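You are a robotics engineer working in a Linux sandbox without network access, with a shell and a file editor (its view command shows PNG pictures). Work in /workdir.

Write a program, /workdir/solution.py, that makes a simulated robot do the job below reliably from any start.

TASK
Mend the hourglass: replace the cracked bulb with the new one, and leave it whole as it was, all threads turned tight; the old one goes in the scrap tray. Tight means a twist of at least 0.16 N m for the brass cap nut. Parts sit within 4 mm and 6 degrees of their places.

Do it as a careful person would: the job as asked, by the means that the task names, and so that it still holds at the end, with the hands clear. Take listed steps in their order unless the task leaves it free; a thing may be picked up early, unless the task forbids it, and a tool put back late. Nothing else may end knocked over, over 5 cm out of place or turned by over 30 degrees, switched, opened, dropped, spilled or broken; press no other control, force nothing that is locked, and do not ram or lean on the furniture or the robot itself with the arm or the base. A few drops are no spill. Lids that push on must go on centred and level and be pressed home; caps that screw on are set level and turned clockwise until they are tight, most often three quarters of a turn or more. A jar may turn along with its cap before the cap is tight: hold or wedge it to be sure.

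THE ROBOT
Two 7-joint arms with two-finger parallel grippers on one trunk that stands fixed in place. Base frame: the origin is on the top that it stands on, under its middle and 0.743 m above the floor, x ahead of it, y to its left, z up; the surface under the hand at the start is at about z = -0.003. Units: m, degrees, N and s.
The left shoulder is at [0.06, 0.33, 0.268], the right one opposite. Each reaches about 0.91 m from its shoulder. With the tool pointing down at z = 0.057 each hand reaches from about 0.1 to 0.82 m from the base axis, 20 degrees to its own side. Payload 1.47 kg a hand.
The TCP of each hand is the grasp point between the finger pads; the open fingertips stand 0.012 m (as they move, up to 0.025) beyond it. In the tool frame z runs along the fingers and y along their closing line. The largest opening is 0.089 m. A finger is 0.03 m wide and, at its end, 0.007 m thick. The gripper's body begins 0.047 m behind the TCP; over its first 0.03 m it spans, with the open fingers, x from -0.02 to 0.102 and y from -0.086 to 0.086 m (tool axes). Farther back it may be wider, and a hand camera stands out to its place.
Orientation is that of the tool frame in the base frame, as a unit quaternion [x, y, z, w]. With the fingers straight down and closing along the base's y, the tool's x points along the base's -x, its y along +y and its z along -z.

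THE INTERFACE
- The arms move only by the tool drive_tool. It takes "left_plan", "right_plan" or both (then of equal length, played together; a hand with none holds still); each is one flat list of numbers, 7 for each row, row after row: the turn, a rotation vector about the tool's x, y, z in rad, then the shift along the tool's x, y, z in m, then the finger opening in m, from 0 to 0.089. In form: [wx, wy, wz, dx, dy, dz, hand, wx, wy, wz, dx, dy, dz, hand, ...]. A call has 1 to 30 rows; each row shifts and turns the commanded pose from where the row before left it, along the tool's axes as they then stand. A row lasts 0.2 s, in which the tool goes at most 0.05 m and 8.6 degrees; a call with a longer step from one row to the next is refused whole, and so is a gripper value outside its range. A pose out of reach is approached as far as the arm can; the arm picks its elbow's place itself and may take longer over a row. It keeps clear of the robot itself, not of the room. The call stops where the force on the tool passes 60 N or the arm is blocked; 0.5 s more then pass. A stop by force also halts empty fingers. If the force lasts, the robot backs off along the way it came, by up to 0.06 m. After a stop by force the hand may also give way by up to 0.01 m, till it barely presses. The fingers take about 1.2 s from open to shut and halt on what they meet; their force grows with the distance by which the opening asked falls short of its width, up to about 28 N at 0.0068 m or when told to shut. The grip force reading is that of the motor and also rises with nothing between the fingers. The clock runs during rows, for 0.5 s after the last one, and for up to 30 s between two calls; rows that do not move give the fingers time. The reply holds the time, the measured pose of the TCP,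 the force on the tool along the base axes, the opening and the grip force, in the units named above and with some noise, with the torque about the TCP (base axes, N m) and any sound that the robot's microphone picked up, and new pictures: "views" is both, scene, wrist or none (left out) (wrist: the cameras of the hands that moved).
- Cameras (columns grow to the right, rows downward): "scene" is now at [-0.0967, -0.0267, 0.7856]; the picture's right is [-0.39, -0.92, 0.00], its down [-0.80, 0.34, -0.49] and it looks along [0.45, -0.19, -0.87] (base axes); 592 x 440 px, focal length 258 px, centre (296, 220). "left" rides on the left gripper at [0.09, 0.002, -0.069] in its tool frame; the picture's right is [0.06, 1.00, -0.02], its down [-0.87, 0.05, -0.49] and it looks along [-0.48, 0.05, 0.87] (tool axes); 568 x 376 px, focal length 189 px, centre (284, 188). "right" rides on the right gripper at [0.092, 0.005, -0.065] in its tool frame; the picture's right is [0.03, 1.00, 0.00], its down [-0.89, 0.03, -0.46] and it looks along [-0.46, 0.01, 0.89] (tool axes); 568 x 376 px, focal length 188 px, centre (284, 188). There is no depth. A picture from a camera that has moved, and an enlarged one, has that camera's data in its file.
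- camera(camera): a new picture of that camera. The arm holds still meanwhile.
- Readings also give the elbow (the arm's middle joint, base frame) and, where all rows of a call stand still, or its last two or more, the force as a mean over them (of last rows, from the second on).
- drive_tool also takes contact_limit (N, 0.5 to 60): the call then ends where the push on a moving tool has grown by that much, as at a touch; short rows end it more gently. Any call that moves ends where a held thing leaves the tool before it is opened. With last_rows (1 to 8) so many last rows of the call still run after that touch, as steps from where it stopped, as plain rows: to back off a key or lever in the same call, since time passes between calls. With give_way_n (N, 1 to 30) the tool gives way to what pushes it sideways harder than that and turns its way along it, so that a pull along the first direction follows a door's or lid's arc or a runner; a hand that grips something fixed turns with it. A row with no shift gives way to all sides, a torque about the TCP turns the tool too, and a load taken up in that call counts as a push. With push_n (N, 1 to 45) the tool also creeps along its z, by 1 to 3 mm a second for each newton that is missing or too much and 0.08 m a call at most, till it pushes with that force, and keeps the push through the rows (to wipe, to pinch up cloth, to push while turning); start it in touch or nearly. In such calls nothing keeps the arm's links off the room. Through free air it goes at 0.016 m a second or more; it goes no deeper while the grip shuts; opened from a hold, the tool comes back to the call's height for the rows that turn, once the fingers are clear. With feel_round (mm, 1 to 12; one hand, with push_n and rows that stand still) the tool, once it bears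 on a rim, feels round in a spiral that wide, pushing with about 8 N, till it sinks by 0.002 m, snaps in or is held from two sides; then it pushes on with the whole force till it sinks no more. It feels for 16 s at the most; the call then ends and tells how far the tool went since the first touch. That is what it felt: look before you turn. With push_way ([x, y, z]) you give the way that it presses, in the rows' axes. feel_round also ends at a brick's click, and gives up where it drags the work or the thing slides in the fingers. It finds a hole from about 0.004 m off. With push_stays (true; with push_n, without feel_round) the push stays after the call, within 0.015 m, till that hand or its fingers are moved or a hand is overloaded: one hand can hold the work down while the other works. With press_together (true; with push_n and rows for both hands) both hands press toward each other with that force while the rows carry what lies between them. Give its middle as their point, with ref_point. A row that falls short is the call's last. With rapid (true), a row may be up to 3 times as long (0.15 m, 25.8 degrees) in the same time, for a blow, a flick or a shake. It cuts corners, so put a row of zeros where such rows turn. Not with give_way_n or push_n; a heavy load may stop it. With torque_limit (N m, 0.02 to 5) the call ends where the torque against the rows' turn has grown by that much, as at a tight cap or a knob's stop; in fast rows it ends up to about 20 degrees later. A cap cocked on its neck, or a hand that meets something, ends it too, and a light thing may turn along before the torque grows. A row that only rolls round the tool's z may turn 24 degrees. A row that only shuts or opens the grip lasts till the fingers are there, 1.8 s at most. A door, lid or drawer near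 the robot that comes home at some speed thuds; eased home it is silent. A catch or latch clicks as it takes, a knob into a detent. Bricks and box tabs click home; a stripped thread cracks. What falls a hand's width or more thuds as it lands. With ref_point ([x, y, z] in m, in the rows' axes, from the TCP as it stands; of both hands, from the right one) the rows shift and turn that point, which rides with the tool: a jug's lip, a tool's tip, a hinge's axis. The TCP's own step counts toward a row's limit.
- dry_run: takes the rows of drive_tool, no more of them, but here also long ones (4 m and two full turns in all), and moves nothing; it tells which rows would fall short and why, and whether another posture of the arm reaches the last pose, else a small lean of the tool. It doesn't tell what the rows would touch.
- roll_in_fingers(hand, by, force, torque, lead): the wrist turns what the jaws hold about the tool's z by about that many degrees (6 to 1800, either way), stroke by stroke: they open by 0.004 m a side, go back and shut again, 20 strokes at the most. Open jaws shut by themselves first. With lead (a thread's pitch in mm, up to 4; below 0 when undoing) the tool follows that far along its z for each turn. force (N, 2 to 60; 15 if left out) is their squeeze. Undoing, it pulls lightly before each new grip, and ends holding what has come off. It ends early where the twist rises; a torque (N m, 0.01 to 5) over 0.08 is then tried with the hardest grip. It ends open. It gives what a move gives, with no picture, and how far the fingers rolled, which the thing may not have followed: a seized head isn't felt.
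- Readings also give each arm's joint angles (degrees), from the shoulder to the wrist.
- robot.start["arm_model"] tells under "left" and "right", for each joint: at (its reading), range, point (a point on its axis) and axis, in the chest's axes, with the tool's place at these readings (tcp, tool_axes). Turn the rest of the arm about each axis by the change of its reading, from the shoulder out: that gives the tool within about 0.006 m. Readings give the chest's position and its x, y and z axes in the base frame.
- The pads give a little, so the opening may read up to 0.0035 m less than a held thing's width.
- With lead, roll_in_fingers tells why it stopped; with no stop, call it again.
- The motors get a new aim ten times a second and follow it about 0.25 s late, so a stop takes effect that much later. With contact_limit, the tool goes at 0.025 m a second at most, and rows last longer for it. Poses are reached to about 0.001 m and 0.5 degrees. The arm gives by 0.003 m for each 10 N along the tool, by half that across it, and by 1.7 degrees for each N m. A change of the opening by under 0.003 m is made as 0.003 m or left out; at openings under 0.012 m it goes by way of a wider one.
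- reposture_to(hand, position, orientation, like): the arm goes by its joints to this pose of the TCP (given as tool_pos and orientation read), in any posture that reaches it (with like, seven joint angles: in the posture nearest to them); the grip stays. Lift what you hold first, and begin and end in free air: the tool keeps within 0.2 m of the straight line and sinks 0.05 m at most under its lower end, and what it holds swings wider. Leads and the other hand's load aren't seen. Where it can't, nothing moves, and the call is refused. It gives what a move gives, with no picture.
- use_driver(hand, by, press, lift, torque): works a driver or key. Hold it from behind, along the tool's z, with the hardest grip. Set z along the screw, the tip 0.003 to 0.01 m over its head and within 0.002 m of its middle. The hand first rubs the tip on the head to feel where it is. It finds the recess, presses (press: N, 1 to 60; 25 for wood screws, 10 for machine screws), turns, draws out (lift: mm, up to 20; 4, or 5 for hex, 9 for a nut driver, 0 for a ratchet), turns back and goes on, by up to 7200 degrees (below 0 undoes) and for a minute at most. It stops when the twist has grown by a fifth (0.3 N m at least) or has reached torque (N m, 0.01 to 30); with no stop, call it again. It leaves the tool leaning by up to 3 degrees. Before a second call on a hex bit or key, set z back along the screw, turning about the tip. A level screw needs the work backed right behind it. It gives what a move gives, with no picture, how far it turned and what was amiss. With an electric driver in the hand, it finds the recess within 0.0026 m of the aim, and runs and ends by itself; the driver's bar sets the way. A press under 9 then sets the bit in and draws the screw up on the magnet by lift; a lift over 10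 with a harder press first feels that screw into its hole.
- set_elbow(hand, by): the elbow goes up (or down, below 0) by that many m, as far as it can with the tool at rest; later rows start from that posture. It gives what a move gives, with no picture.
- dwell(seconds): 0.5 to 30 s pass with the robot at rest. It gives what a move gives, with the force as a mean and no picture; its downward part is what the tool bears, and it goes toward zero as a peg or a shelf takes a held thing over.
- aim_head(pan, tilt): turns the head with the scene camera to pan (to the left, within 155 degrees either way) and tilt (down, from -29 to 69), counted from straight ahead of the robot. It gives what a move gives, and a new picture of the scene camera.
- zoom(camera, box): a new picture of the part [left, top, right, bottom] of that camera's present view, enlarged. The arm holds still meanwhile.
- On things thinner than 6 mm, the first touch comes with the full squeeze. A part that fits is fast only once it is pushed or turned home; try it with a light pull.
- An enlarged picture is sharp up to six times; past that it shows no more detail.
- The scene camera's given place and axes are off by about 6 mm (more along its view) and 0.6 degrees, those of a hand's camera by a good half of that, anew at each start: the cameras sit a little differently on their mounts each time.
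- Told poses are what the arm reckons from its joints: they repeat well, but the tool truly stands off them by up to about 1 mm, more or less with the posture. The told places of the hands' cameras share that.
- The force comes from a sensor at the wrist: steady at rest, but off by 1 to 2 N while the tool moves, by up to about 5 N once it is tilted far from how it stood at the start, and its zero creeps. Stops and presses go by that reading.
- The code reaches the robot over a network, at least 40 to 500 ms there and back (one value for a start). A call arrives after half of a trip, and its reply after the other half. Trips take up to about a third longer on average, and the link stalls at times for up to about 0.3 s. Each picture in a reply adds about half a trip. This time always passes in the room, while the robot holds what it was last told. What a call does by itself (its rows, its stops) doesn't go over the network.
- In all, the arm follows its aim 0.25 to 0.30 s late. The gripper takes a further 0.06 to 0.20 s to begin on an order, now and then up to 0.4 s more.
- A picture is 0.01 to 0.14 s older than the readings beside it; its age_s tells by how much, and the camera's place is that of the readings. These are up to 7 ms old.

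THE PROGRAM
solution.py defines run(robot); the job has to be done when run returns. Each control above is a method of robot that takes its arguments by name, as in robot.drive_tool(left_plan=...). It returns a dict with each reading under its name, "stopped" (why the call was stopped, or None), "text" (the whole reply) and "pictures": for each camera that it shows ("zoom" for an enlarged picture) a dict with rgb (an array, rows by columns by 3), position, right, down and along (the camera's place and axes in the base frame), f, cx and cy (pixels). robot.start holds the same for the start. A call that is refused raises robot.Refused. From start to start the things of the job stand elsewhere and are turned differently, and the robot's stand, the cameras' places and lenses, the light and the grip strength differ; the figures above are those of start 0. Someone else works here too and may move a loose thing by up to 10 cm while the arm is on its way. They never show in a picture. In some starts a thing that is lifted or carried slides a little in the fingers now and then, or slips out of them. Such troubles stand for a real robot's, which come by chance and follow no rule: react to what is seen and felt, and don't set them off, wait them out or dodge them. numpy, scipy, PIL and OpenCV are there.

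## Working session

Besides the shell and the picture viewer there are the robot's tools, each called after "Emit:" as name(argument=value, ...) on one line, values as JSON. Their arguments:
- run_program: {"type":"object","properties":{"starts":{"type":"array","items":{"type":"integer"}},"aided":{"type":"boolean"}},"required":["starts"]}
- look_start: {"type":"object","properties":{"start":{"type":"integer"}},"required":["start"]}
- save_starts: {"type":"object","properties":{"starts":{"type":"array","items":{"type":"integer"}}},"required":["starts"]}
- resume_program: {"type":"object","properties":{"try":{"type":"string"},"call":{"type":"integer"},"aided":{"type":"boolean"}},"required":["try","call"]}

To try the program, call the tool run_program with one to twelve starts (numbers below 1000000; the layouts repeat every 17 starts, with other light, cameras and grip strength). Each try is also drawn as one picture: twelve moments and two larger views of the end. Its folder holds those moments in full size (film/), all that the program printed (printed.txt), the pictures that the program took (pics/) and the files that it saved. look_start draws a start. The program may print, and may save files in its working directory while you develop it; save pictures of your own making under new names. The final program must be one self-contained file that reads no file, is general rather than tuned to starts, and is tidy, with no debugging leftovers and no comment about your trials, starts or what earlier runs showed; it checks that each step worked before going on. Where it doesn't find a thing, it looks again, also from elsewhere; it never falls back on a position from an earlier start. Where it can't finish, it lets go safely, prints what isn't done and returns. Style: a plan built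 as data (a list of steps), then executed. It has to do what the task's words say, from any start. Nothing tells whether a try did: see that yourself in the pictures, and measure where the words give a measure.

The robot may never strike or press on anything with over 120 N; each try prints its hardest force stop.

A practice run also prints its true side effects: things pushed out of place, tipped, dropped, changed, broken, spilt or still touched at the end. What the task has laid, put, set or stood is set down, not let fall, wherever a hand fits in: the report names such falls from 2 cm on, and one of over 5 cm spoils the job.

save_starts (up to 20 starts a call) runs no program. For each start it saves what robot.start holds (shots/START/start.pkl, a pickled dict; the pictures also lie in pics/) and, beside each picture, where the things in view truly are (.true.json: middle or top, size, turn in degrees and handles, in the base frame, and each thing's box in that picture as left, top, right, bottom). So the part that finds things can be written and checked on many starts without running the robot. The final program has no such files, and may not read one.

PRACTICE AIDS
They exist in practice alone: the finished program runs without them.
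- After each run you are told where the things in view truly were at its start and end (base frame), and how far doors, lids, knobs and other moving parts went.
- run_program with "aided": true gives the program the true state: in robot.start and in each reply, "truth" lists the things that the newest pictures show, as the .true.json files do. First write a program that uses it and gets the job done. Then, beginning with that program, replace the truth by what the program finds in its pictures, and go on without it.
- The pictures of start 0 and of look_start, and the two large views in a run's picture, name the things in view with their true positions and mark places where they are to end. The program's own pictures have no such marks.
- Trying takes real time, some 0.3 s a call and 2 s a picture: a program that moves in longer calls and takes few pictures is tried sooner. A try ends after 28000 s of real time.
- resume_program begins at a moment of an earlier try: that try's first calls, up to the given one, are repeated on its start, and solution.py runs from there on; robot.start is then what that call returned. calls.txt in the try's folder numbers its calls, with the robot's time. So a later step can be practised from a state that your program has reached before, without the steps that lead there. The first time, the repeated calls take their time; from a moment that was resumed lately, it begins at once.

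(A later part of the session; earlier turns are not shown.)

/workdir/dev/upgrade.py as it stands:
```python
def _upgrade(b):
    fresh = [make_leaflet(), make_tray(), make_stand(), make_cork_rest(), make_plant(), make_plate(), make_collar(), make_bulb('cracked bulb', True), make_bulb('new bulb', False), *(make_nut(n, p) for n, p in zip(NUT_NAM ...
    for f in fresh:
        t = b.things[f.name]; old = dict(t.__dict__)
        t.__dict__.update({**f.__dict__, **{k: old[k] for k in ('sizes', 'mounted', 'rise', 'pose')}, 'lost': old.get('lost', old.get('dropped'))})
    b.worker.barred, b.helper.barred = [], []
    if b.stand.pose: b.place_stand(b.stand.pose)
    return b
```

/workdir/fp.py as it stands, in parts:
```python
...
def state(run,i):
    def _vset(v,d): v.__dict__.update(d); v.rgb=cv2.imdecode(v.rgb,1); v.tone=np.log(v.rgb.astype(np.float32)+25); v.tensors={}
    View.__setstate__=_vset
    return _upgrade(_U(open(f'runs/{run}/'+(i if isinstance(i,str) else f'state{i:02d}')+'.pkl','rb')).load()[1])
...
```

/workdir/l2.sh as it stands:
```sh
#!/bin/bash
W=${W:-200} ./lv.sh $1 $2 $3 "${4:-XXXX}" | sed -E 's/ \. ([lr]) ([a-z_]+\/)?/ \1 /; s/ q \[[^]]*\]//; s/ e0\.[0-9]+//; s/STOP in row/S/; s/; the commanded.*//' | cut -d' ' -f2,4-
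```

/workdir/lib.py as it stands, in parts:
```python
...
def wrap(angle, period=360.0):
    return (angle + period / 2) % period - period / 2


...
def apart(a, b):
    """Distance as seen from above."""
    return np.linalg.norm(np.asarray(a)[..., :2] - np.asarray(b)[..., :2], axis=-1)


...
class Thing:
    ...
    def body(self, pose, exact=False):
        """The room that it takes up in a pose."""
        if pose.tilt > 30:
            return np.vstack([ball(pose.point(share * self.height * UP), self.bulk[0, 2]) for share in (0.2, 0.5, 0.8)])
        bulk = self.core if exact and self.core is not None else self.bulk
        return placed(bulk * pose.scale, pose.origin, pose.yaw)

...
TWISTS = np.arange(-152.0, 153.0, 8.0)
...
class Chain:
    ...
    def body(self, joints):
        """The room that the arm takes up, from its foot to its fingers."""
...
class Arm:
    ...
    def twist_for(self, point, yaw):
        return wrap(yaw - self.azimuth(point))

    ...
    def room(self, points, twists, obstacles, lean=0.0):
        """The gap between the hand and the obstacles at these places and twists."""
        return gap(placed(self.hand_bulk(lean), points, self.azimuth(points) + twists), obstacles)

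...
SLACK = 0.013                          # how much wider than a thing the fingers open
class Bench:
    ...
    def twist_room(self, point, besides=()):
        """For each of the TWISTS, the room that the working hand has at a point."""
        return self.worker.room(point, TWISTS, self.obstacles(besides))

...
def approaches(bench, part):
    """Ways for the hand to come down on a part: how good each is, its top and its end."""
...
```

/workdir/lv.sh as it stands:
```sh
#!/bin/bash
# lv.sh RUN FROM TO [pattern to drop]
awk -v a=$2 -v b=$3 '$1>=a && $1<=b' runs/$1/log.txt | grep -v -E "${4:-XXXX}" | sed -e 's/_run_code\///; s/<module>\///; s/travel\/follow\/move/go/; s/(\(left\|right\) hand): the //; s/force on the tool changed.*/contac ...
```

```bash
cd /workdir; ./l2.sh 026_start101 486 520 | cut -c1-170; grep -n "STEP" runs/026_start101/log.txt | cut -c1-80 | head -20; python - <<'E'
from PIL import Image
a=Image.open('runs/026_start101/film.png'); print(a.size); a.crop((0,400,1280,1000)).save('v/m.png')
E
```

```text
486 fit match first cap nut .56 [ .3303 -.2211 .1549] y-43.9 t0.0 s0.955 moved [-.8 -. 1. ] 
486 STEP 15 screw on the second cap nut real 1184
487 l go 3 [ .2949 -.1862 .2484] tw88 F [1.2,-.2,0.2] T .0 w .0499
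489 l go 10 [ .2952 -.1868 .2481] tw-96 F [.9,0.3,0.1] T .0 w .0499
490 fit match stand .48 [ .2954 -.1867 -.0093] y-44.5 t0.0 s0.955 moved [ .2 -.1 .1] 
491 l go 4 [ .3503 -.0901 .2227] tw-104 F [.9,0.1,0.4] T .0 w .0499
493 l go 10 [ .3502 -.0903 .2215] tw73 F [.6,-.1,0.1] T -.01 w .0499
494 fit match second cap nut .48 [ .3495 -.0909 -.0072] y67.2 t0.0 s0.955 moved [-1.2 -.3 2.2] 
495 l go 6 [ .3489 -.0908 .2702] tw146 F [.7,-.1,0.0] T -.01 w .032
496 l gather/move 1 [ .3487 -.0907 .2701] tw146 F [.8,-.1,-.1] T .0 w .032
497 l settle/move 1 [ .3487 -.0907 .2701] tw146 F [.8,0.0,0.0] T .0 w .032
498 l settle/move 1 [ .3501 -.0905 .2701] tw146 F [.7,0.0,0.0] T -.01 w .032
499 l settle/move 1 [ .3489 -.0907 .2699] tw146 F [.7,0.1,0.3] T .0 w .032
500 l gather/creep 30 [ .3489 -.0907 .1196] tw146 F [.7,0.1,0.2] T .0 w .032
501 l gather/creep 21 [ .3494 -.0905 .0724] tw146 F [.5,0.7,1.1] T -.03 w .032 S 11 contact
502 l gather/creep 12 [ .3495 -.091 .0723] tw146 F [1.0,0.6,1.4] T .01 w .032 S 2 contact
502 TROUBLE something is in the way of the fingers at the second cap nut
503 l follow/move 5 [ .3495 -.091 .2687] tw146 F [.9,0.0,0.5] T .01 w .032
504 l go 6 [ .2951 -.1875 .2477] tw96 F [.9,-.1,0.6] T -.01 w .0499
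506 l go 10 [ .295 -.1873 .2473] tw-88 F [.6,0.2,0.5] T -.01 w .0499
507 fit match stand .54 [ .2951 -.1865 -.0098] y-44.5 t0.0 s0.955 moved [-.4 .2 -.4] 
508 l follow/move 1 [ .2938 -.1875 .274 ] tw-88 F [.8,-.1,-.1] T -.01 w .0499
509 l straighten/reposture 0 [ .2944 -.1872 .2747] tw-88 F [.6,0.3,0.2] T .0 w .0499
510 l go 5 [ .3506 -.091 .2206] tw-104 F [.8,0.0,-.1] T .0 w .0499
512 l go 10 [ .35 -.0914 .2212] tw72 F [.8,0.5,-.1] T -.01 w .0499
513 fit match second cap nut .34 [ .35 -.0896 -.009 ] y67.2 t0.0 s0.955 moved [.6 1.3 .4] 
514 l go 6 [ .3497 -.0904 .2697] tw145 F [.4,-.1,-.1] T -.01 w .032
515 l gather/move 1 [ .3508 -.0895 .2698] tw145 F [.8,0.3,-.2] T -.01 w .032
516 l settle/move 1 [ .3496 -.0896 .2699] tw145 F [.9,0.3,-.1] T -.01 w .032
517 l gather/creep 30 [ .3501 -.0903 .1195] tw145 F [.5,0.1,0.1] T .0 w .032
518 l gather/creep 21 [ .3498 -.0908 .0724] tw145 F [.9,1.3,1.9] T -.03 w .032 S 11 contact
519 l gather/creep 12 [ .3498 -.0911 .0725] tw145 F [1.1,-.5,1.0] T .01 w .032 S 2 contact
519 TROUBLE something is in the way of the fingers at the second cap nut
520 l follow/move 5 [ .3502 -.09 .2694] tw145 F [.6,-.2,-.3] T .0 w .032
1:   2    0.0 STEP 0 look over the table real 1
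12:   9   10.0 STEP 1 choose the working arm real 17
14:  10   17.7 STEP 2 measure the hourglass real 21
40:  35   59.3 STEP 3 make room to work real 70
61:  58   95.3 STEP 4 take off the first cap nut real 138
112: 108  204.6 STEP 5 take off the second cap nut real 316
169: 164  317.2 STEP 6 take off the third cap nut real 490
228: 222  441.5 STEP 7 take off the top plate real 666
254: 247  487.4 STEP 8 take off the cork collar real 708
272: 264  521.8 STEP 9 put the cracked bulb in the scrap tray real 740
297: 289  565.0 STEP 10 see that the cracked bulb stays in the tray real 781
307: 300  578.6 STEP 11 put in the new bulb real 794
340: 335  639.3 STEP 12 put on the cork collar real 852
368: 365  686.7 STEP 13 put on the top plate real 898
420: 422  789.2 STEP 14 screw on the first cap nut real 998
483: 486  913.7 STEP 15 screw on the second cap nut real 1184
575: 583 1078.0 STEP 21 let go of the stand real 1350
576: 583 1078.0 STEP 23 take the hands away real 1350
(1280, 1000)
```

View /workdir/v/m.png

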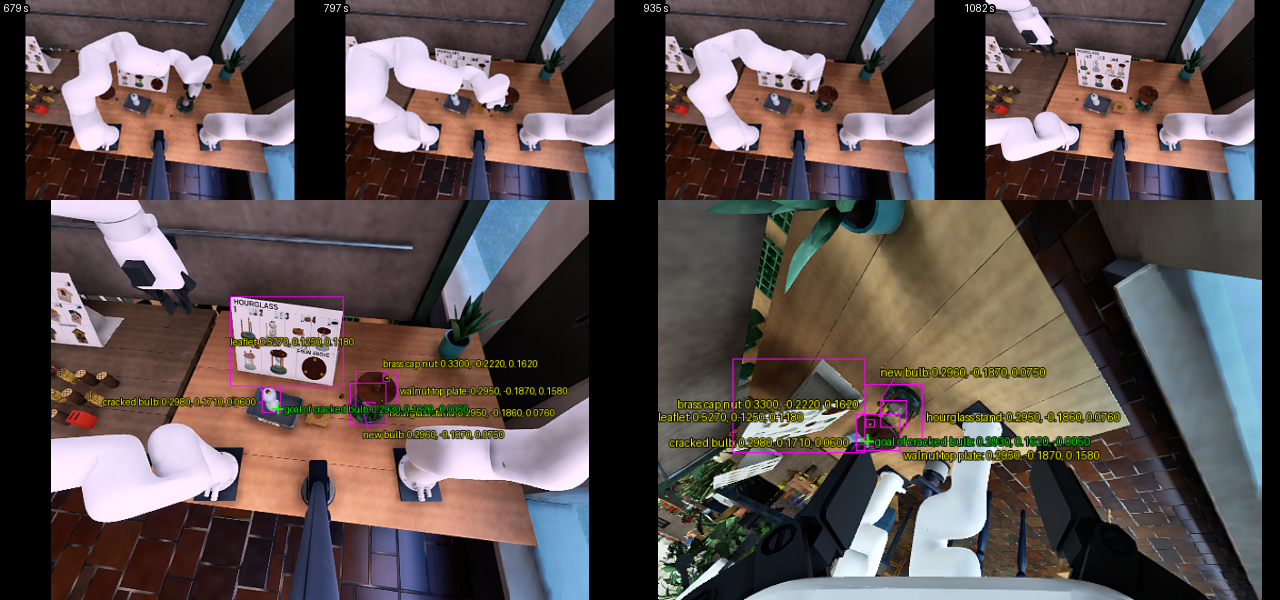

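```bash
cd /workdir && ./l2.sh 026_start101 153 166 | cut -c1-150; sed -n '/ 501 /p' runs/026_start101/log.txt | cut -c1-200; python - <<'E'
import fp
from lib import *
np.set_printoptions(precision=3,suppress=True,linewidth=200)
for s in (5,15):
    b=fp.state('026_start101',s); a=b.worker
    print({t.name:(t.pose.origin[:2].round(3).tolist(),round(float(t.pose.yaw))) for t in b.things.values() if t.pose})
n=b.nuts[1]; a.opening=n.span+SLACK
print((b.twist_room(n.grasp,[n])*1000).round().astype(int))
print((a.room(n.grasp,TWISTS,b.stand.body(b.stand.pose))*1000).round().astype(int))
print(sorted([(round(m*1000,1),round(float(a.twist_for(g.origin,g.yaw))),round(float(g.tilt))) for m,h,g in approaches(b,n)])[::-1][:12])
E
```

```text
153 l is_threaded/creep 12 [ .2822 -.1516 .1853] tw152 F [-.7,1.8,-.2] T .01 w .0189 S 3 contact
154 l is_threaded/creep 13 [ .2823 -.1517 .1853] tw152 F [.0,1.9,-.2] T -.01 w .0189 S 3 contact
155 l take_off_nut/stroke 15 [ .2824 -.1524 .1859] tw-152 F [.6,0.3,0.0] T -.01 w .0315
156 fit match stand .40 [ .2831 -.2001 -.0094] y-30.4 t0.0 s0.955 moved [.7 2.3 . ] | rise 4.5 
157 l settle/move 1 [ .2837 -.1502 .1849] tw-152 F [.4,-.1,0.0] T .0 w .0315
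158 l take_off_nut/stroke 15 [ .2839 -.151 .1859] tw152 F [.8,-2.3,-.4] T -.01 w .0189
159 l is_threaded/creep 13 [ .2839 -.1506 .1974] tw152 F [.8,0.2,-.5] T .0 w .0189
160 l go 21 [ .3503 -.0905 .0373] tw-120 F [.6,0.2,-.7] T .0 w .0189
161 l lower/creep 22 [ .3508 -.0906 .0163] tw-120 F [.7,0.0,0.1] T .0 w .0189 S 16 contact
162 l lower/creep 8 [ .3508 -.0905 .0162] tw-120 F [.4,0.2,0.2] T .0 w .0189 S 3 contact
162 lowered -1.0
163 l _lg/let_go 2 [ .3508 -.0905 .0162] tw-120 F [.5,0.1,-.1] T .0 w .0315
164 l follow/move 1 [ .35 -.0901 .046 ] tw-120 F [.5,0.2,-.3] T .0 w .0315
164 STEP 6 take off the third cap nut real 490
165 l go 10 [ .2836 -.1995 .248 ] tw-88 F [.7,0.1,0.0] T .0 w .0497
 501  938.1   . l retrieve/gather/creep 21 [ 0.3494 -0.0905  0.0724] tw146 F [0.5, 0.7, 1.1] T -0.03 w 0.032 e0.53 q [55, 20, 0, 119, 0, 41, 146] STOP in row 11 (left hand): the force on the tool chan
{'leaflet': ([0.524, 0.124], -12), 'scrap tray': ([0.296, 0.156], 72), 'stand': ([0.277, -0.207], -28), 'new bulb': ([0.412, -0.196], 0), 'cork rest': ([0.272, -0.006], 70), 'plant': ([0.56, -0.56], 0), 'first cap nut': ([0.2, -0.09], -35), 'second cap nut': ([0.275, -0.157], -28), 'third cap nut': ([0.234, -0.233], -28), 'top plate': ([0.277, -0.207], -28), 'cork collar': ([0.277, -0.207], -28), 'cracked bulb': ([0.277, -0.207], -28)}
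{'leaflet': ([0.524, 0.124], -12), 'scrap tray': ([0.288, 0.16], 72), 'stand': ([0.295, -0.187], -44), 'new bulb': ([0.295, -0.187], -44), 'cork rest': ([0.272, -0.006], 70), 'plant': ([0.56, -0.56], 0), 'first cap nut': ([0.331, -0.221], -44), 'second cap nut': ([0.351, -0.091], 67), 'third cap nut': ([0.336, 0.33], -27), 'top plate': ([0.295, -0.187], -44), 'cork collar': ([0.295, -0.187], -44), 'cracked bulb': ([0.298, 0.171], -94)}
[-21 -20 -18 -16 -12 -19 -30 -41 -51 -60 -66 -68 -65 -58 -49 -39 -28 -18 -13 -16 -19 -20 -21 -21 -19 -17 -14 -21 -32 -43 -47 -47 -44 -34 -23 -12  -1   0  -3]
[-21 -20 -18 -16 -12 -19 -30 -41 -51 -60 -66 -68 -65 -58 -49 -39 -28 -18 -13 -16 -19 -20 -21 -21 -19 -17 -14 -11  -6  -2   0   0   0   0   0   0   0   0  -3]
[(np.float64(-0.2), 145, 180), (np.float64(-8.8), 130, 180), (np.float64(-14.4), -5, 180), (np.float64(-14.5), 55, 180), (np.float64(-14.6), -125, 180), (np.float64(-15.0), -154, 165), (np.float64(-17.0), 25, 165), (np.float64(-19.3), 40, 180), (np.float64(-19.3), 10, 180), (np.float64(-19.4), -140, 180), (np.float64(-21.0), 25, 180), (np.float64(-21.2), -155, 180)]
```

```bash
cd /workdir && cat > wk.py <<'E'
import fp,sys,glob
from lib import *
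for r in sorted(sum([glob.glob(f'runs/{b}_*') for b in sys.argv[1:]],[])):
    r=r[5:]; o=[]
    for a,z in ((4,5),(5,6),(6,7),(14,15),(15,16),(16,17),(17,22)):
        try:
            p,q=fp.state(r,a).stand.pose,fp.state(r,z).stand.pose
            o.append('%3.0f/%-3.0f'%(apart(p.origin,q.origin)*1000,wrap(q.yaw-p.yaw)))
        except Exception: o.append('   -   ')
    b=fp.state(r,4)
    print('%-13s'%r,' '.join(o),'r%.2f s%.2f'%(apart(b.stand.pose.origin,b.worker.shoulder),b.stand.pose.scale))
E
python wk.py 026 025 023; ./l2.sh 026_start101 108 158 "is_threaded" | cut -c1-125 | sed -n '6,34p'
```

```text
023_start0      0/0     1/0     3/1     1/1     1/-4    0/1     1/-1  r0.26 s1.02
023_start34     1/2     4/1     2/3     1/0     4/-2    3/-4    1/-0  r0.26 s1.02
023_start35     1/0     5/-1    2/4     4/-5   12/-5    6/-8    2/2   r0.56 s0.93
023_start36     1/1     1/-0    2/1     1/1     0/0     2/-2    0/0   r0.51 s1.04
023_start37     0/1     1/1     1/-0    2/-2    2/-0    2/-4    1/1   r0.53 s1.08
023_start39     1/1     1/-1    2/-1    8/-4    4/4     1/0     0/0   r0.56 s1.01
023_start40     0/1     2/2     1/-0    2/-1    1/-1    3/-2    1/1   r0.28 s1.01
023_start43     1/2     4/-1   10/18    6/0    15/-4   20/-1    2/-0  r0.46 s0.95
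023_start45     3/1     1/1     2/1    10/-12   2/2     1/-0    1/0   r0.48 s1.03
023_start46     0/-0    4/-1    3/3     7/-6    9/2     2/-2    1/1   r0.41 s1.00
023_start49     0/-0    1/-1    2/1     2/-2    4/5     1/0     0/0   r0.39 s1.07
023_start50     1/-1    2/-1   10/-2   14/-5   13/-5   11/-4    4/-3  r0.58 s0.96
025_start51     0/-0    1/2     3/2     1/-0    2/-3    1/-1    0/-1  r0.26 s1.02
025_start52     3/-1    4/-1    4/2     5/-2   10/1     6/-4    1/1   r0.56 s0.93
025_start53     2/0     2/-2    3/0      -       -       -       -    r0.51 s1.04
025_start54     0/-0    2/-1    1/-0    1/-0    2/-1    2/-2    1/0   r0.53 s1.08
025_start56     1/0     2/-1    1/1    10/-8    5/6     5/1     0/1   r0.56 s1.01
025_start57     3/-1    3/3     2/-0    2/0     2/0     4/-3    1/1   r0.28 s1.02
025_start58     1/0     2/1     2/1     3/-1    5/-3    2/-1    1/1   r0.37 s1.02
025_start59     5/0     2/2     2/1      -       -       -       -    r0.41 s0.97
025_start60     1/1     2/-1    2/-2    5/-7   10/3     5/-9    0/0   r0.46 s0.95
025_start64     0/1     2/0     3/1     2/-1    1/-0    2/-2    1/1   r0.52 s1.00
025_start65     2/-1    2/1     2/2      -       -       -       -    r0.30 s0.95
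025_start66     1/-1    0/1     2/0     2/-5    5/3     1/-0    0/0   r0.39 s1.07
026_start100    1/-0    4/-2    2/2     2/-6    5/1     3/0     0/1   r0.39 s1.07
026_start101    1/1     9/-2    6/4    11/-18    -       -       -    r0.58 s0.95
026_start102    1/1     4/1     6/2     4/-4   10/-14   8/-10   5/-0  r0.26 s1.02
026_start103    2/2     2/-2    4/-0    2/-0    6/-5    2/-2    0/0   r0.56 s0.93
026_start104    1/1     0/0     2/2     7/-7    2/3     2/1     1/1   r0.51 s1.04
026_start105    1/0     1/0     1/0     6/-5    2/-1    2/-3    1/1   r0.53 s1.08
026_start106    1/1     0/-1    1/0     1/-1    0/-0    2/-0    1/-1  r0.39 s1.00
026_start107    4/0     1/-0    6/3     9/-10   3/3     1/2     1/0   r0.55 s1.01
026_start108    1/2     2/3     1/0     7/-10   7/-7   13/-12   2/1   r0.29 s1.02
026_start109    2/0     3/-2    2/1     5/-6    0/-4    3/1     3/1   r0.37 s1.03
026_start110    1/1     1/-1    2/1     3/1     2/-2    4/-3    2/-2  r0.41 s0.97
026_start111    5/1     1/1     7/3    14/-17  24/-2   11/-6    1/-2  r0.46 s0.95
113 l go 6 [ .2758 -.1571 .2054] tw-152 F [.2,-.3,0.3] T -.01 w .0313
114 fit match stand .55 [ .2771 -.2064 -.0094] y-28.9 t0.0 s0.955 moved [-.2 .5 . ] 
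115 l reach_for/creep 7 [ .276 -.1566 .1807] tw-152 F [.5,0.0,0.1] T .0 w .0313
116 l take_off_nut/stroke 15 [ .2759 -.1563 .1819] tw152 F [.2,2.6,0.0] T .01 w .0189
117 l take_off_nut/stroke 15 [ .2761 -.156 .1823] tw-152 F [1.1,0.4,0.1] T .0 w .032
118 fit match stand .52 [ .278 -.2061 -.0094] y-28.3 t0.0 s0.955 moved [.7 .8 . ] | rise .8 
119 l settle/move 1 [ .2758 -.1567 .1811] tw-152 F [.8,0.3,0.1] T -.01 w .032
120 l settle/move 1 [ .277 -.1566 .1813] tw-152 F [.7,0.1,0.0] T -.01 w .032
121 l take_off_nut/stroke 15 [ .2761 -.1557 .182 ] tw152 F [-.5,1.0,-2.2] T .0 w .0191
122 l take_off_nut/stroke 15 [ .2773 -.1564 .1827] tw-152 F [.8,0.1,0.3] T -.01 w .032
123 fit match stand .50 [ .2787 -.2053 -.0094] y-28.4 t0.0 s0.955 moved [.7 .8 . ] | rise 1.5 
124 l settle/move 1 [ .2771 -.1556 .1832] tw-152 F [.4,0.2,0.3] T .0 w .032
125 l settle/move 1 [ .2772 -.1556 .1819] tw-152 F [.4,-.3,0.1] T .0 w .032
126 l take_off_nut/stroke 15 [ .2776 -.1556 .1826] tw152 F [1.7,-2.1,-.3] T .0 w .0184
127 l take_off_nut/stroke 15 [ .2773 -.1555 .183 ] tw-152 F [.5,0.4,-.5] T -.01 w .0315
128 fit match stand .55 [ .2803 -.2044 -.0094] y-28.0 t0.0 s0.955 moved [1.6 .9 . ] | rise 2.3 
129 l settle/move 1 [ .2789 -.1554 .1832] tw-152 F [.6,0.1,-.2] T -.01 w .0315
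130 l settle/move 1 [ .2787 -.1542 .1819] tw-152 F [.4,0.0,0.2] T .0 w .0315
131 l settle/move 1 [ .2787 -.1557 .1832] tw-152 F [.3,-.1,0.0] T .0 w .0315
132 l take_off_nut/stroke 15 [ .2783 -.1551 .184 ] tw152 F [-.2,-.3,-.2] T -.02 w .0189
135 l take_off_nut/stroke 15 [ .2781 -.1543 .1836] tw-152 F [-.4,0.2,-.5] T -.01 w .0313
136 fit match stand .48 [ .2797 -.2049 -.0094] y-29.1 t0.0 s0.955 moved [-.6 -.5 . ] | rise 3.0 
137 l settle/move 1 [ .2794 -.1554 .1841] tw-152 F [.6,-.1,-.2] T -.01 w .0313
138 l take_off_nut/stroke 15 [ .2797 -.1558 .1837] tw152 F [.5,-.6,0.0] T .0 w .0189
141 l take_off_nut/stroke 15 [ .2791 -.1557 .184 ] tw-152 F [.8,-.4,-.5] T -.01 w .032
142 fit match stand .46 [ .2818 -.2044 -.0094] y-29.1 t0.0 s0.955 moved [2.1 .5 . ] | rise 3.8 
143 l settle/move 1 [ .2804 -.1546 .1842] tw-152 F [.6,-.2,-.2] T .0 w .032
144 l take_off_nut/stroke 15 [ .2817 -.1547 .1852] tw152 F [1.9,-1.2,-.3] T .0 w .0191
147 l take_off_nut/stroke 15 [ .2804 -.1552 .1855] tw-152 F [.6,0.2,0.0] T -.01 w .0313
```

```bash
cd /workdir && ./l2.sh 026_start109 312 392 " go | settle| follow|straighten" | cut -c1-135 | head -64
```

```text
312 l go 12 [ .3505 -.1807 .0353] tw-16 F [.0,0.7,-.2] T .0 w .05
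313 fit match cork collar .74 [ .3511 -.1814 -.0067] y-16.2 t0.0 s1.025 moved [ .6 -.9 . ] 
314 l reach_for/creep 5 [ .3506 -.1802 .0197] tw-16 F [-.1,0.7,0.2] T .0 w .05
315 l pick/close_on 2 [ .3507 -.1803 .02 ] tw-16 F [.2,0.6,0.2] T .0 w .0355
316 l pick/creep 7 [ .3504 -.1806 .0409] tw-16 F [-.5,0.6,0.2] T .0 w .0355
317 l go 21 [.2878 .0479 .2144] tw11 F [.2,0.5,-.2] T .01 w .0355
318 l lower/creep 2 [.2879 .0478 .2055] tw11 F [-.1,0.4,0.0] T .0 w .0355
319 l lower/creep 30 [.2887 .0473 .1676] tw11 F [.0,0.9,0.5] T .0 w .0355 S 28 contact
320 l lower/creep 6 [.2883 .0473 .1676] tw11 F [-.3,0.6,0.7] T .0 w .0355 S 4 contact
320 lowered -3.6
321 l follow/move 2 [.2882 .0484 .2159] tw11 F [-.1,0.6,-.1] T -.01 w .0355
322 l go 3 [.2895 .0482 .2151] tw11 F [.1,0.2,0.2] T .0 w .0355
323 l lower/creep 2 [.2893 .0485 .206 ] tw11 F [.1,0.5,0.3] T .0 w .0355
324 l lower/creep 30 [.2894 .0476 .1674] tw11 F [-.3,0.4,1.2] T .0 w .0355 S 29 contact
325 l lower/creep 6 [.2894 .0478 .1675] tw11 F [-.2,0.8,0.6] T .0 w .0355 S 4 contact
325 lowered -3.7
326 l follow/move 2 [.2886 .0485 .2153] tw11 F [-.2,1.3,0.2] T -.01 w .0355
327 l go 3 [.2874 .0503 .2147] tw11 F [.1,0.4,0.3] T .0 w .0355
328 l lower/creep 2 [.2881 .0498 .206 ] tw11 F [.1,0.9,0.1] T .0 w .0355
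329 l lower/creep 30 [.2883 .0491 .1677] tw11 F [.0,0.7,0.1] T .0 w .0355 S 29 contact
330 l lower/creep 6 [.2885 .0495 .1677] tw11 F [-.2,0.0,0.2] T .0 w .0355 S 3 contact
330 lowered -3.5
331 l follow/move 2 [.2887 .0498 .2157] tw11 F [.0,0.4,-.4] T .0 w .0355
332 l go 3 [.2864 .0493 .2153] tw11 F [.0,1.0,0.3] T .0 w .0355
333 l lower/creep 2 [.287 .0498 .2063] tw11 F [.1,1.0,0.4] T .0 w .0355
334 l lower/creep 30 [.2872 .0492 .175 ] tw11 F [.1,0.3,0.2] T .0 w .0355 S 24 contact
335 l lower/creep 11 [.2873 .049 .1677] tw11 F [.0,0.5,0.4] T .0 w .0355 S 9 contact
336 l lower/creep 6 [.2877 .049 .1676] tw11 F [.4,-.2,0.5] T .0 w .0355 S 3 contact
336 lowered -3.6
337 l follow/move 2 [.2864 .0498 .2151] tw11 F [-.1,0.5,-.2] T .0 w .0355
338 l go 3 [.2854 .049 .2147] tw11 F [-.1,0.6,0.1] T .0 w .0355
339 l lower/creep 2 [.2852 .0481 .2063] tw11 F [.2,0.5,0.1] T .0 w .0355
340 l settle/move 1 [.2863 .0485 .2064] tw11 F [-.4,0.2,-.2] T .01 w .0355
341 l lower/creep 30 [.2865 .048 .175 ] tw11 F [.2,0.5,0.0] T .0 w .0355 S 24 contact
342 l lower/creep 11 [.2868 .0483 .1677] tw11 F [.3,0.6,0.4] T .0 w .0355 S 9 contact
343 l lower/creep 6 [.2857 .0486 .1676] tw11 F [.7,0.5,0.8] T .0 w .0355 S 3 contact
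343 lowered -3.6
344 l follow/move 2 [.2864 .0482 .2153] tw11 F [-.5,0.5,-.2] T .0 w .0355
345 l go 3 [.288 .0466 .2156] tw11 F [.6,0.7,0.3] T .01 w .0355
346 l lower/creep 2 [.2872 .0468 .2064] tw11 F [-.1,0.7,-.1] T .0 w .0355
347 l lower/creep 30 [.2881 .0468 .1673] tw11 F [.0,0.9,0.8] T .01 w .0355 S 28 contact
348 l lower/creep 6 [.2877 .0467 .1675] tw11 F [.5,0.9,0.3] T .0 w .0355 S 3 contact
348 lowered -3.7
349 l follow/move 2 [.2875 .0467 .215 ] tw11 F [-.4,0.8,0.5] T .0 w .0355
350 l go 3 [.2879 .0462 .2147] tw11 F [-.2,0.7,-.5] T .01 w .0355
351 l lower/creep 2 [.2879 .0472 .2055] tw11 F [-.2,0.6,-.1] T .01 w .0355
352 l settle/move 1 [.2889 .0459 .2069] tw11 F [.3,0.6,-.2] T .0 w .0355
353 l settle/move 1 [.2889 .0472 .2064] tw11 F [.1,0.4,-.4] T .0 w .0355
354 l lower/creep 30 [.2887 .0466 .1672] tw11 F [.6,0.4,0.3] T .0 w .0355 S 29 contact
355 l lower/creep 6 [.2889 .0463 .1672] tw11 F [.2,0.3,0.4] T .0 w .0355 S 3 contact
355 lowered -4.0
356 l free_hand/creep 7 [.2884 .0466 .1879] tw11 F [-.2,0.0,0.1] T -.01 w .0355
357 l go 22 [ .35 -.1804 .0425] tw-16 F [.4,0.6,0.6] T .0 w .0355
358 l settle/move 1 [ .3498 -.1798 .0399] tw-16 F [.4,0.8,0.3] T .0 w .0355
359 l lower/creep 22 [ .3499 -.1797 .0181] tw-16 F [-.2,0.4,-.2] T .0 w .0355 S 16 contact
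360 l lower/creep 7 [ .3499 -.1796 .0181] tw-16 F [-.2,0.7,-.1] T .01 w .0355 S 3 contact
360 lowered -1.9
361 l _lg/let_go 2 [ .3499 -.1796 .018 ] tw-16 F [.0,0.3,-.5] T .0 w .0485
362 l follow/move 1 [ .3495 -.179 .0443] tw-16 F [-.4,0.8,-.4] T -.01 w .0485
363 l follow/move 6 [ .3495 -.1799 .2706] tw-16 F [-.1,0.4,0.3] T .0 w .0485
364 l go 9 [ .2557 -.1257 .2936] tw-143 F [-.3,0.5,-.2] T .0 w .0877
366 l go 16 [ .3794 -.0742 .2933] tw126 F [-.2,0.8,0.2] T .0 w .0877
367 sight cork collar .66 [ .3499 -.1798 -.0067] t0
368 l go 10 [ .3504 -.1804 .0799] tw96 F [-.4,0.4,-.1] T .0 w .0877
```

```bash
cd /workdir && ./l2.sh 026_start111 478 570 " go | settle| follow|straighten" | cut -c1-135 | head -60
```

```text
478 l lower/creep 9 [ .1746 -.1064 .1586] tw22 F [-.1,-.8,-.1] T .0 w .0339 S 4 contact
478 lowered .6
479 l _lg/let_go 2 [ .1746 -.1063 .1585] tw22 F [.1,-.8,-.6] T .0 w .0468
480 l follow/move 2 [ .1747 -.1058 .2002] tw22 F [-.2,-.8,-.6] T .0 w .0468
481 l go 5 [ .1738 -.1058 .235 ] tw88 F [-.1,-.8,-.7] T .01 w .0499
483 l go 10 [ .1742 -.1062 .2347] tw-96 F [.3,-.9,-.9] T .01 w .0499
484 fit match cork collar .87 [ .1744 -.1064 .1315] y6.5 t0.0 s0.951 moved [-. -.1 -.2] 
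484 STEP 13 put on the top plate real 1296
485 l go 2 [ .1739 -.1064 .2348] tw-88 F [-.1,-.6,-.7] T .0 w .0499
487 l go 10 [ .1747 -.1061 .2349] tw88 F [-.2,-.5,-1.0] T -.01 w .0499
488 fit match stand .51 [ .1743 -.1061 -.009 ] y6.5 t0.0 s0.951 moved [-.1 .1 -.4] 
489 l go 19 [.4401 .3152 .098 ] tw88 F [.0,-1.0,-.8] T .0 w .0499
491 l follow/move 5 [.4402 .3147 .2756] tw88 F [.0,-.8,-.6] T .0 w .0499
493 l go 14 [.4398 .3151 .0969] tw-96 F [.2,-.7,-.6] T .0 w .0499
494 fit match top plate .62 [ .4402 .3145 -.0091] y95.6 t0.0 s0.951 moved [-. .1 -.5] 
495 l go 8 [.4405 .3152 .054 ] tw24 F [-.2,-.6,-.7] T .01 w .0359
496 l settle/move 1 [.4404 .3144 .0543] tw24 F [.0,-.9,-.6] T .0 w .0359
497 fit match top plate .67 [ .4406 .3147 -.0086] y95.7 t0.0 s0.951 moved [.3 .2 . ] 
498 l reach_for/creep 6 [.4398 .3147 .0309] tw24 F [-.3,-1.0,-.6] T .0 w .0359
499 l pick/close_on 2 [.4399 .3148 .0308] tw24 F [-.6,-1.2,0.6] T -.02 w .0226
500 fit pick top plate .66 [ .4405 .3154 -.0086] y95.7 t0.0 s0.951 moved [.3 .9 . ] 
501 l pick/creep 8 [.4401 .3147 .0521] tw24 F [-.3,-.4,-1.9] T .0 w .0226
502 l go 30 [ .326 -.0066 .2233] tw13 F [-.1,-.4,-1.7] T .0 w .0222
503 l go 13 [ .1741 -.1064 .2114] tw8 F [.1,-.7,-1.9] T .0 w .0222
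504 l settle/move 1 [ .1745 -.1065 .2122] tw8 F [-.1,-.7,-1.7] T .0 w .0222
505 l lower/creep 29 [ .1748 -.107 .2032] tw8 F [.2,-.6,-1.7] T .0 w .0222 S 10 contact
506 l lower/creep 23 [ .1751 -.1071 .2027] tw8 F [.0,-.7,0.0] T .0 w .0222 S 5 contact
507 fit slide top plate .26 [ .1757 -.107 .1594] y6.4 t1.7 s0.951 moved [ .3 . -3.9] 
507 lowered 20.7
508 l follow/move 1 [ .1749 -.1057 .2119] tw8 F [.0,-.8,-1.7] T .0 w .0222
509 l go 3 [ .1756 -.1064 .213 ] tw8 F [.1,-1.0,-1.5] T .0 w .0222
510 l lower/creep 29 [ .1757 -.1076 .2026] tw8 F [-.2,-.5,-.6] T .01 w .0222 S 11 contact
511 l lower/creep 22 [ .1757 -.1077 .2026] tw8 F [-.3,-.3,-.1] T .01 w .0222 S 5 contact
512 fit slide top plate .40 [ .1758 -.1063 .1595] y6.8 t0.5 s0.951 moved [-.2 1.2 -3.7] 
512 lowered 16.9
513 l follow/move 1 [ .1755 -.1068 .2161] tw8 F [-.2,-.4,-1.4] T .0 w .0222
514 l go 3 [ .1743 -.1042 .2166] tw8 F [-.1,-.6,-1.7] T .0 w .0222
515 l settle/move 1 [ .1756 -.1047 .216 ] tw8 F [-.3,-.5,-1.7] T .01 w .0222
516 l lower/creep 29 [ .176 -.1053 .2029] tw8 F [-.4,-.9,-.8] T .02 w .0222 S 13 contact
517 l lower/creep 20 [ .1759 -.1047 .2026] tw8 F [-.3,-.8,-.3] T .01 w .0222 S 5 contact
518 fit slide top plate .25 [ .1764 -.1047 .1594] y6.4 t1.7 s0.951 moved [ .5 .1 -.1] 
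518 lowered 16.9
519 l follow/move 1 [ .1753 -.1042 .2161] tw8 F [-.1,-.9,-1.8] T .0 w .0222
520 l go 3 [ .1729 -.1042 .2166] tw8 F [-.1,-.6,-1.6] T .0 w .0222
521 l settle/move 1 [ .1741 -.105 .2157] tw8 F [.0,-.7,-1.5] T .0 w .0222
522 l lower/creep 29 [ .1737 -.1054 .2025] tw8 F [-.3,-.7,-.3] T .0 w .0222 S 13 contact
523 l lower/creep 20 [ .174 -.1053 .2024] tw8 F [-.2,-.9,-.2] T .01 w .0222 S 6 contact
524 fit slide top plate .39 [ .1734 -.1042 .1596] y6.4 t0.5 s0.951 moved [-.6 1.2 .3] 
524 lowered 17.0
525 l follow/move 1 [ .1737 -.1046 .2158] tw8 F [-.2,-.5,-1.4] T .0 w .0222
526 l go 3 [ .1724 -.1057 .2163] tw8 F [.0,-.5,-1.4] T .0 w .0222
527 l lower/creep 29 [ .1723 -.1067 .2023] tw8 F [-.5,-.5,-.4] T .0 w .0222 S 13 contact
528 l lower/creep 20 [ .1724 -.1062 .2023] tw8 F [-.6,-.6,-.5] T .01 w .0222 S 5 contact
529 fit slide top plate .26 [ .1723 -.1062 .1593] y6.4 t2.1 s0.951 moved [-.1 -.2 -.2] 
529 lowered 16.9
530 l follow/move 1 [ .1722 -.1057 .2159] tw8 F [-.3,-.9,-2.0] T .0 w .0222
531 l go 3 [ .1735 -.1067 .2164] tw8 F [-.6,-.3,-1.5] T .0 w .0222
532 l settle/move 1 [ .174 -.1078 .2158] tw8 F [-.2,-.5,-1.8] T .01 w .0222
533 l lower/creep 29 [ .1741 -.1078 .2025] tw8 F [-.4,-.6,-.8] T .01 w .0222 S 13 contact
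534 l lower/creep 20 [ .1743 -.1083 .2025] tw8 F [-.6,-.5,-.1] T .02 w .0222 S 5 contact
```

```bash
cd /workdir && ./l2.sh 026_start111 540 590 " settle| follow|straighten" | cut -c1-125 | grep -v " go [0-9]* .*tw-\?\(88\|96\)" | head -42; python fp.py 026_start111 500 512 cols=3 w=420
```

```text
540 l lower/creep 20 [ .1755 -.1071 .2026] tw8 F [-.5,-.5,0.1] T .0 w .0222 S 5 contact
541 fit slide top plate .37 [ .1752 -.106 .1593] y6.3 t0.5 s0.951 moved [-.2 1.1 -.3] 
541 lowered 16.7
541 TROUBLE the top plate does not go into its place
542 l free_hand/creep 7 [ .1752 -.1076 .2229] tw8 F [-.4,-.7,-2.0] T -.01 w .0222
543 l go 18 [ .3495 -.1799 .0552] tw-0 F [-.2,-.6,-1.4] T .01 w .0222
544 l lower/creep 22 [ .3503 -.18 .0338] tw-0 F [-.2,-.7,-.5] T .01 w .0222 S 16 contact
545 l lower/creep 8 [ .3503 -.1802 .0338] tw-0 F [-.3,-.5,-.2] T .02 w .0222 S 3 contact
545 lowered -.9
546 l _lg/let_go 2 [ .3504 -.1802 .0338] tw-0 F [-.1,-.6,-.7] T .01 w .0351
547 l follow/move 1 [ .3502 -.1796 .0617] tw-0 F [-.2,-.6,-.7] T .01 w .0351
548 l follow/move 6 [ .3496 -.1786 .2697] tw0 F [-.7,-.7,-1.3] T .0 w .0351
549 l go 9 [ .2434 -.1516 .2919] tw-126 F [-.2,-.7,-.9] T .0 w .0877
552 l go 16 [ .3514 -.0707 .2915] tw144 F [-.4,-.6,-.7] T .0 w .0877
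553 sight top plate .67 [ .3503 -.1801 -.0086] t0
558 l follow/move 5 [ .3507 -.1808 .2748] tw-88 F [.1,-.9,-1.5] T .0 w .0877
563 fit match top plate .64 [ .3494 -.1788 -.0091] y19.9 t0.0 s0.951 moved [-.1 .2 -.5] 
563 examine top plate True .66 [ .3494 -.1788 -.0086] t0 h14 
566 l go 10 [ .1746 -.1061 .2343] tw-97 F [.2,-.5,-.7] T .01 w .0495
567 fit match stand .51 [ .1744 -.1064 -.009 ] y6.5 t0.0 s0.951 moved [ .1 -.2 -.4] 
568 l follow/move 1 [ .1751 -.1053 .2746] tw-97 F [-.1,-.6,-.9] T .01 w .0495
573 fit match top plate .61 [ .3496 -.179 -.0092] y19.9 t0.0 s0.951 moved [ .2 -.3 -.6] 
574 l follow/move 5 [ .35 -.1773 .2754] tw88 F [-.4,-.5,-.9] T .02 w .0355
576 l go 11 [ .3497 -.1787 .053 ] tw0 F [-.1,-.7,-.6] T .01 w .0355
577 fit match top plate .65 [ .3498 -.1792 -.0086] y19.8 t0.0 s0.951 moved [ .2 -.2 . ] 
578 l reach_for/creep 6 [ .35 -.1786 .0295] tw0 F [.0,-.6,-.5] T .0 w .0355
579 l settle/move 1 [ .349 -.1787 .0297] tw0 F [-.3,-.7,-.5] T .01 w .0355
580 l settle/move 1 [ .3489 -.1798 .0305] tw0 F [-.3,-.9,-.7] T .01 w .0355
581 l settle/move 1 [ .3504 -.1786 .0305] tw0 F [-.2,-.9,-.7] T .0 w .0355
582 l pick/close_on 2 [ .3503 -.1786 .0306] tw0 F [-.3,-.9,-.5] T .01 w .0222
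583 fit pick top plate .60 [ .3507 -.1788 -.0086] y19.8 t0.0 s0.951 moved [1.1 .2 . ] 
584 l pick/creep 8 [ .3503 -.1788 .0523] tw0 F [.4,-.7,-1.8] T .0 w .0222
585 l go 19 [ .174 -.1065 .2126] tw2 F [.2,-.5,-1.4] T .01 w .0222
586 l lower/creep 29 [ .1748 -.1073 .1822] tw2 F [.0,-.7,-.2] T .0 w .0222 S 24 contact
587 l lower/creep 9 [ .175 -.1071 .1822] tw2 F [-.2,-.5,0.0] T .0 w .0222 S 4 contact
587 lowered .4
588 l _lg/let_go 2 [ .1751 -.1062 .1824] tw2 F [-.1,-.6,-.7] T .01 w .0351
589 l follow/move 1 [ .175 -.1059 .2133] tw2 F [.4,-.8,-.8] T .01 w .0351
3
```

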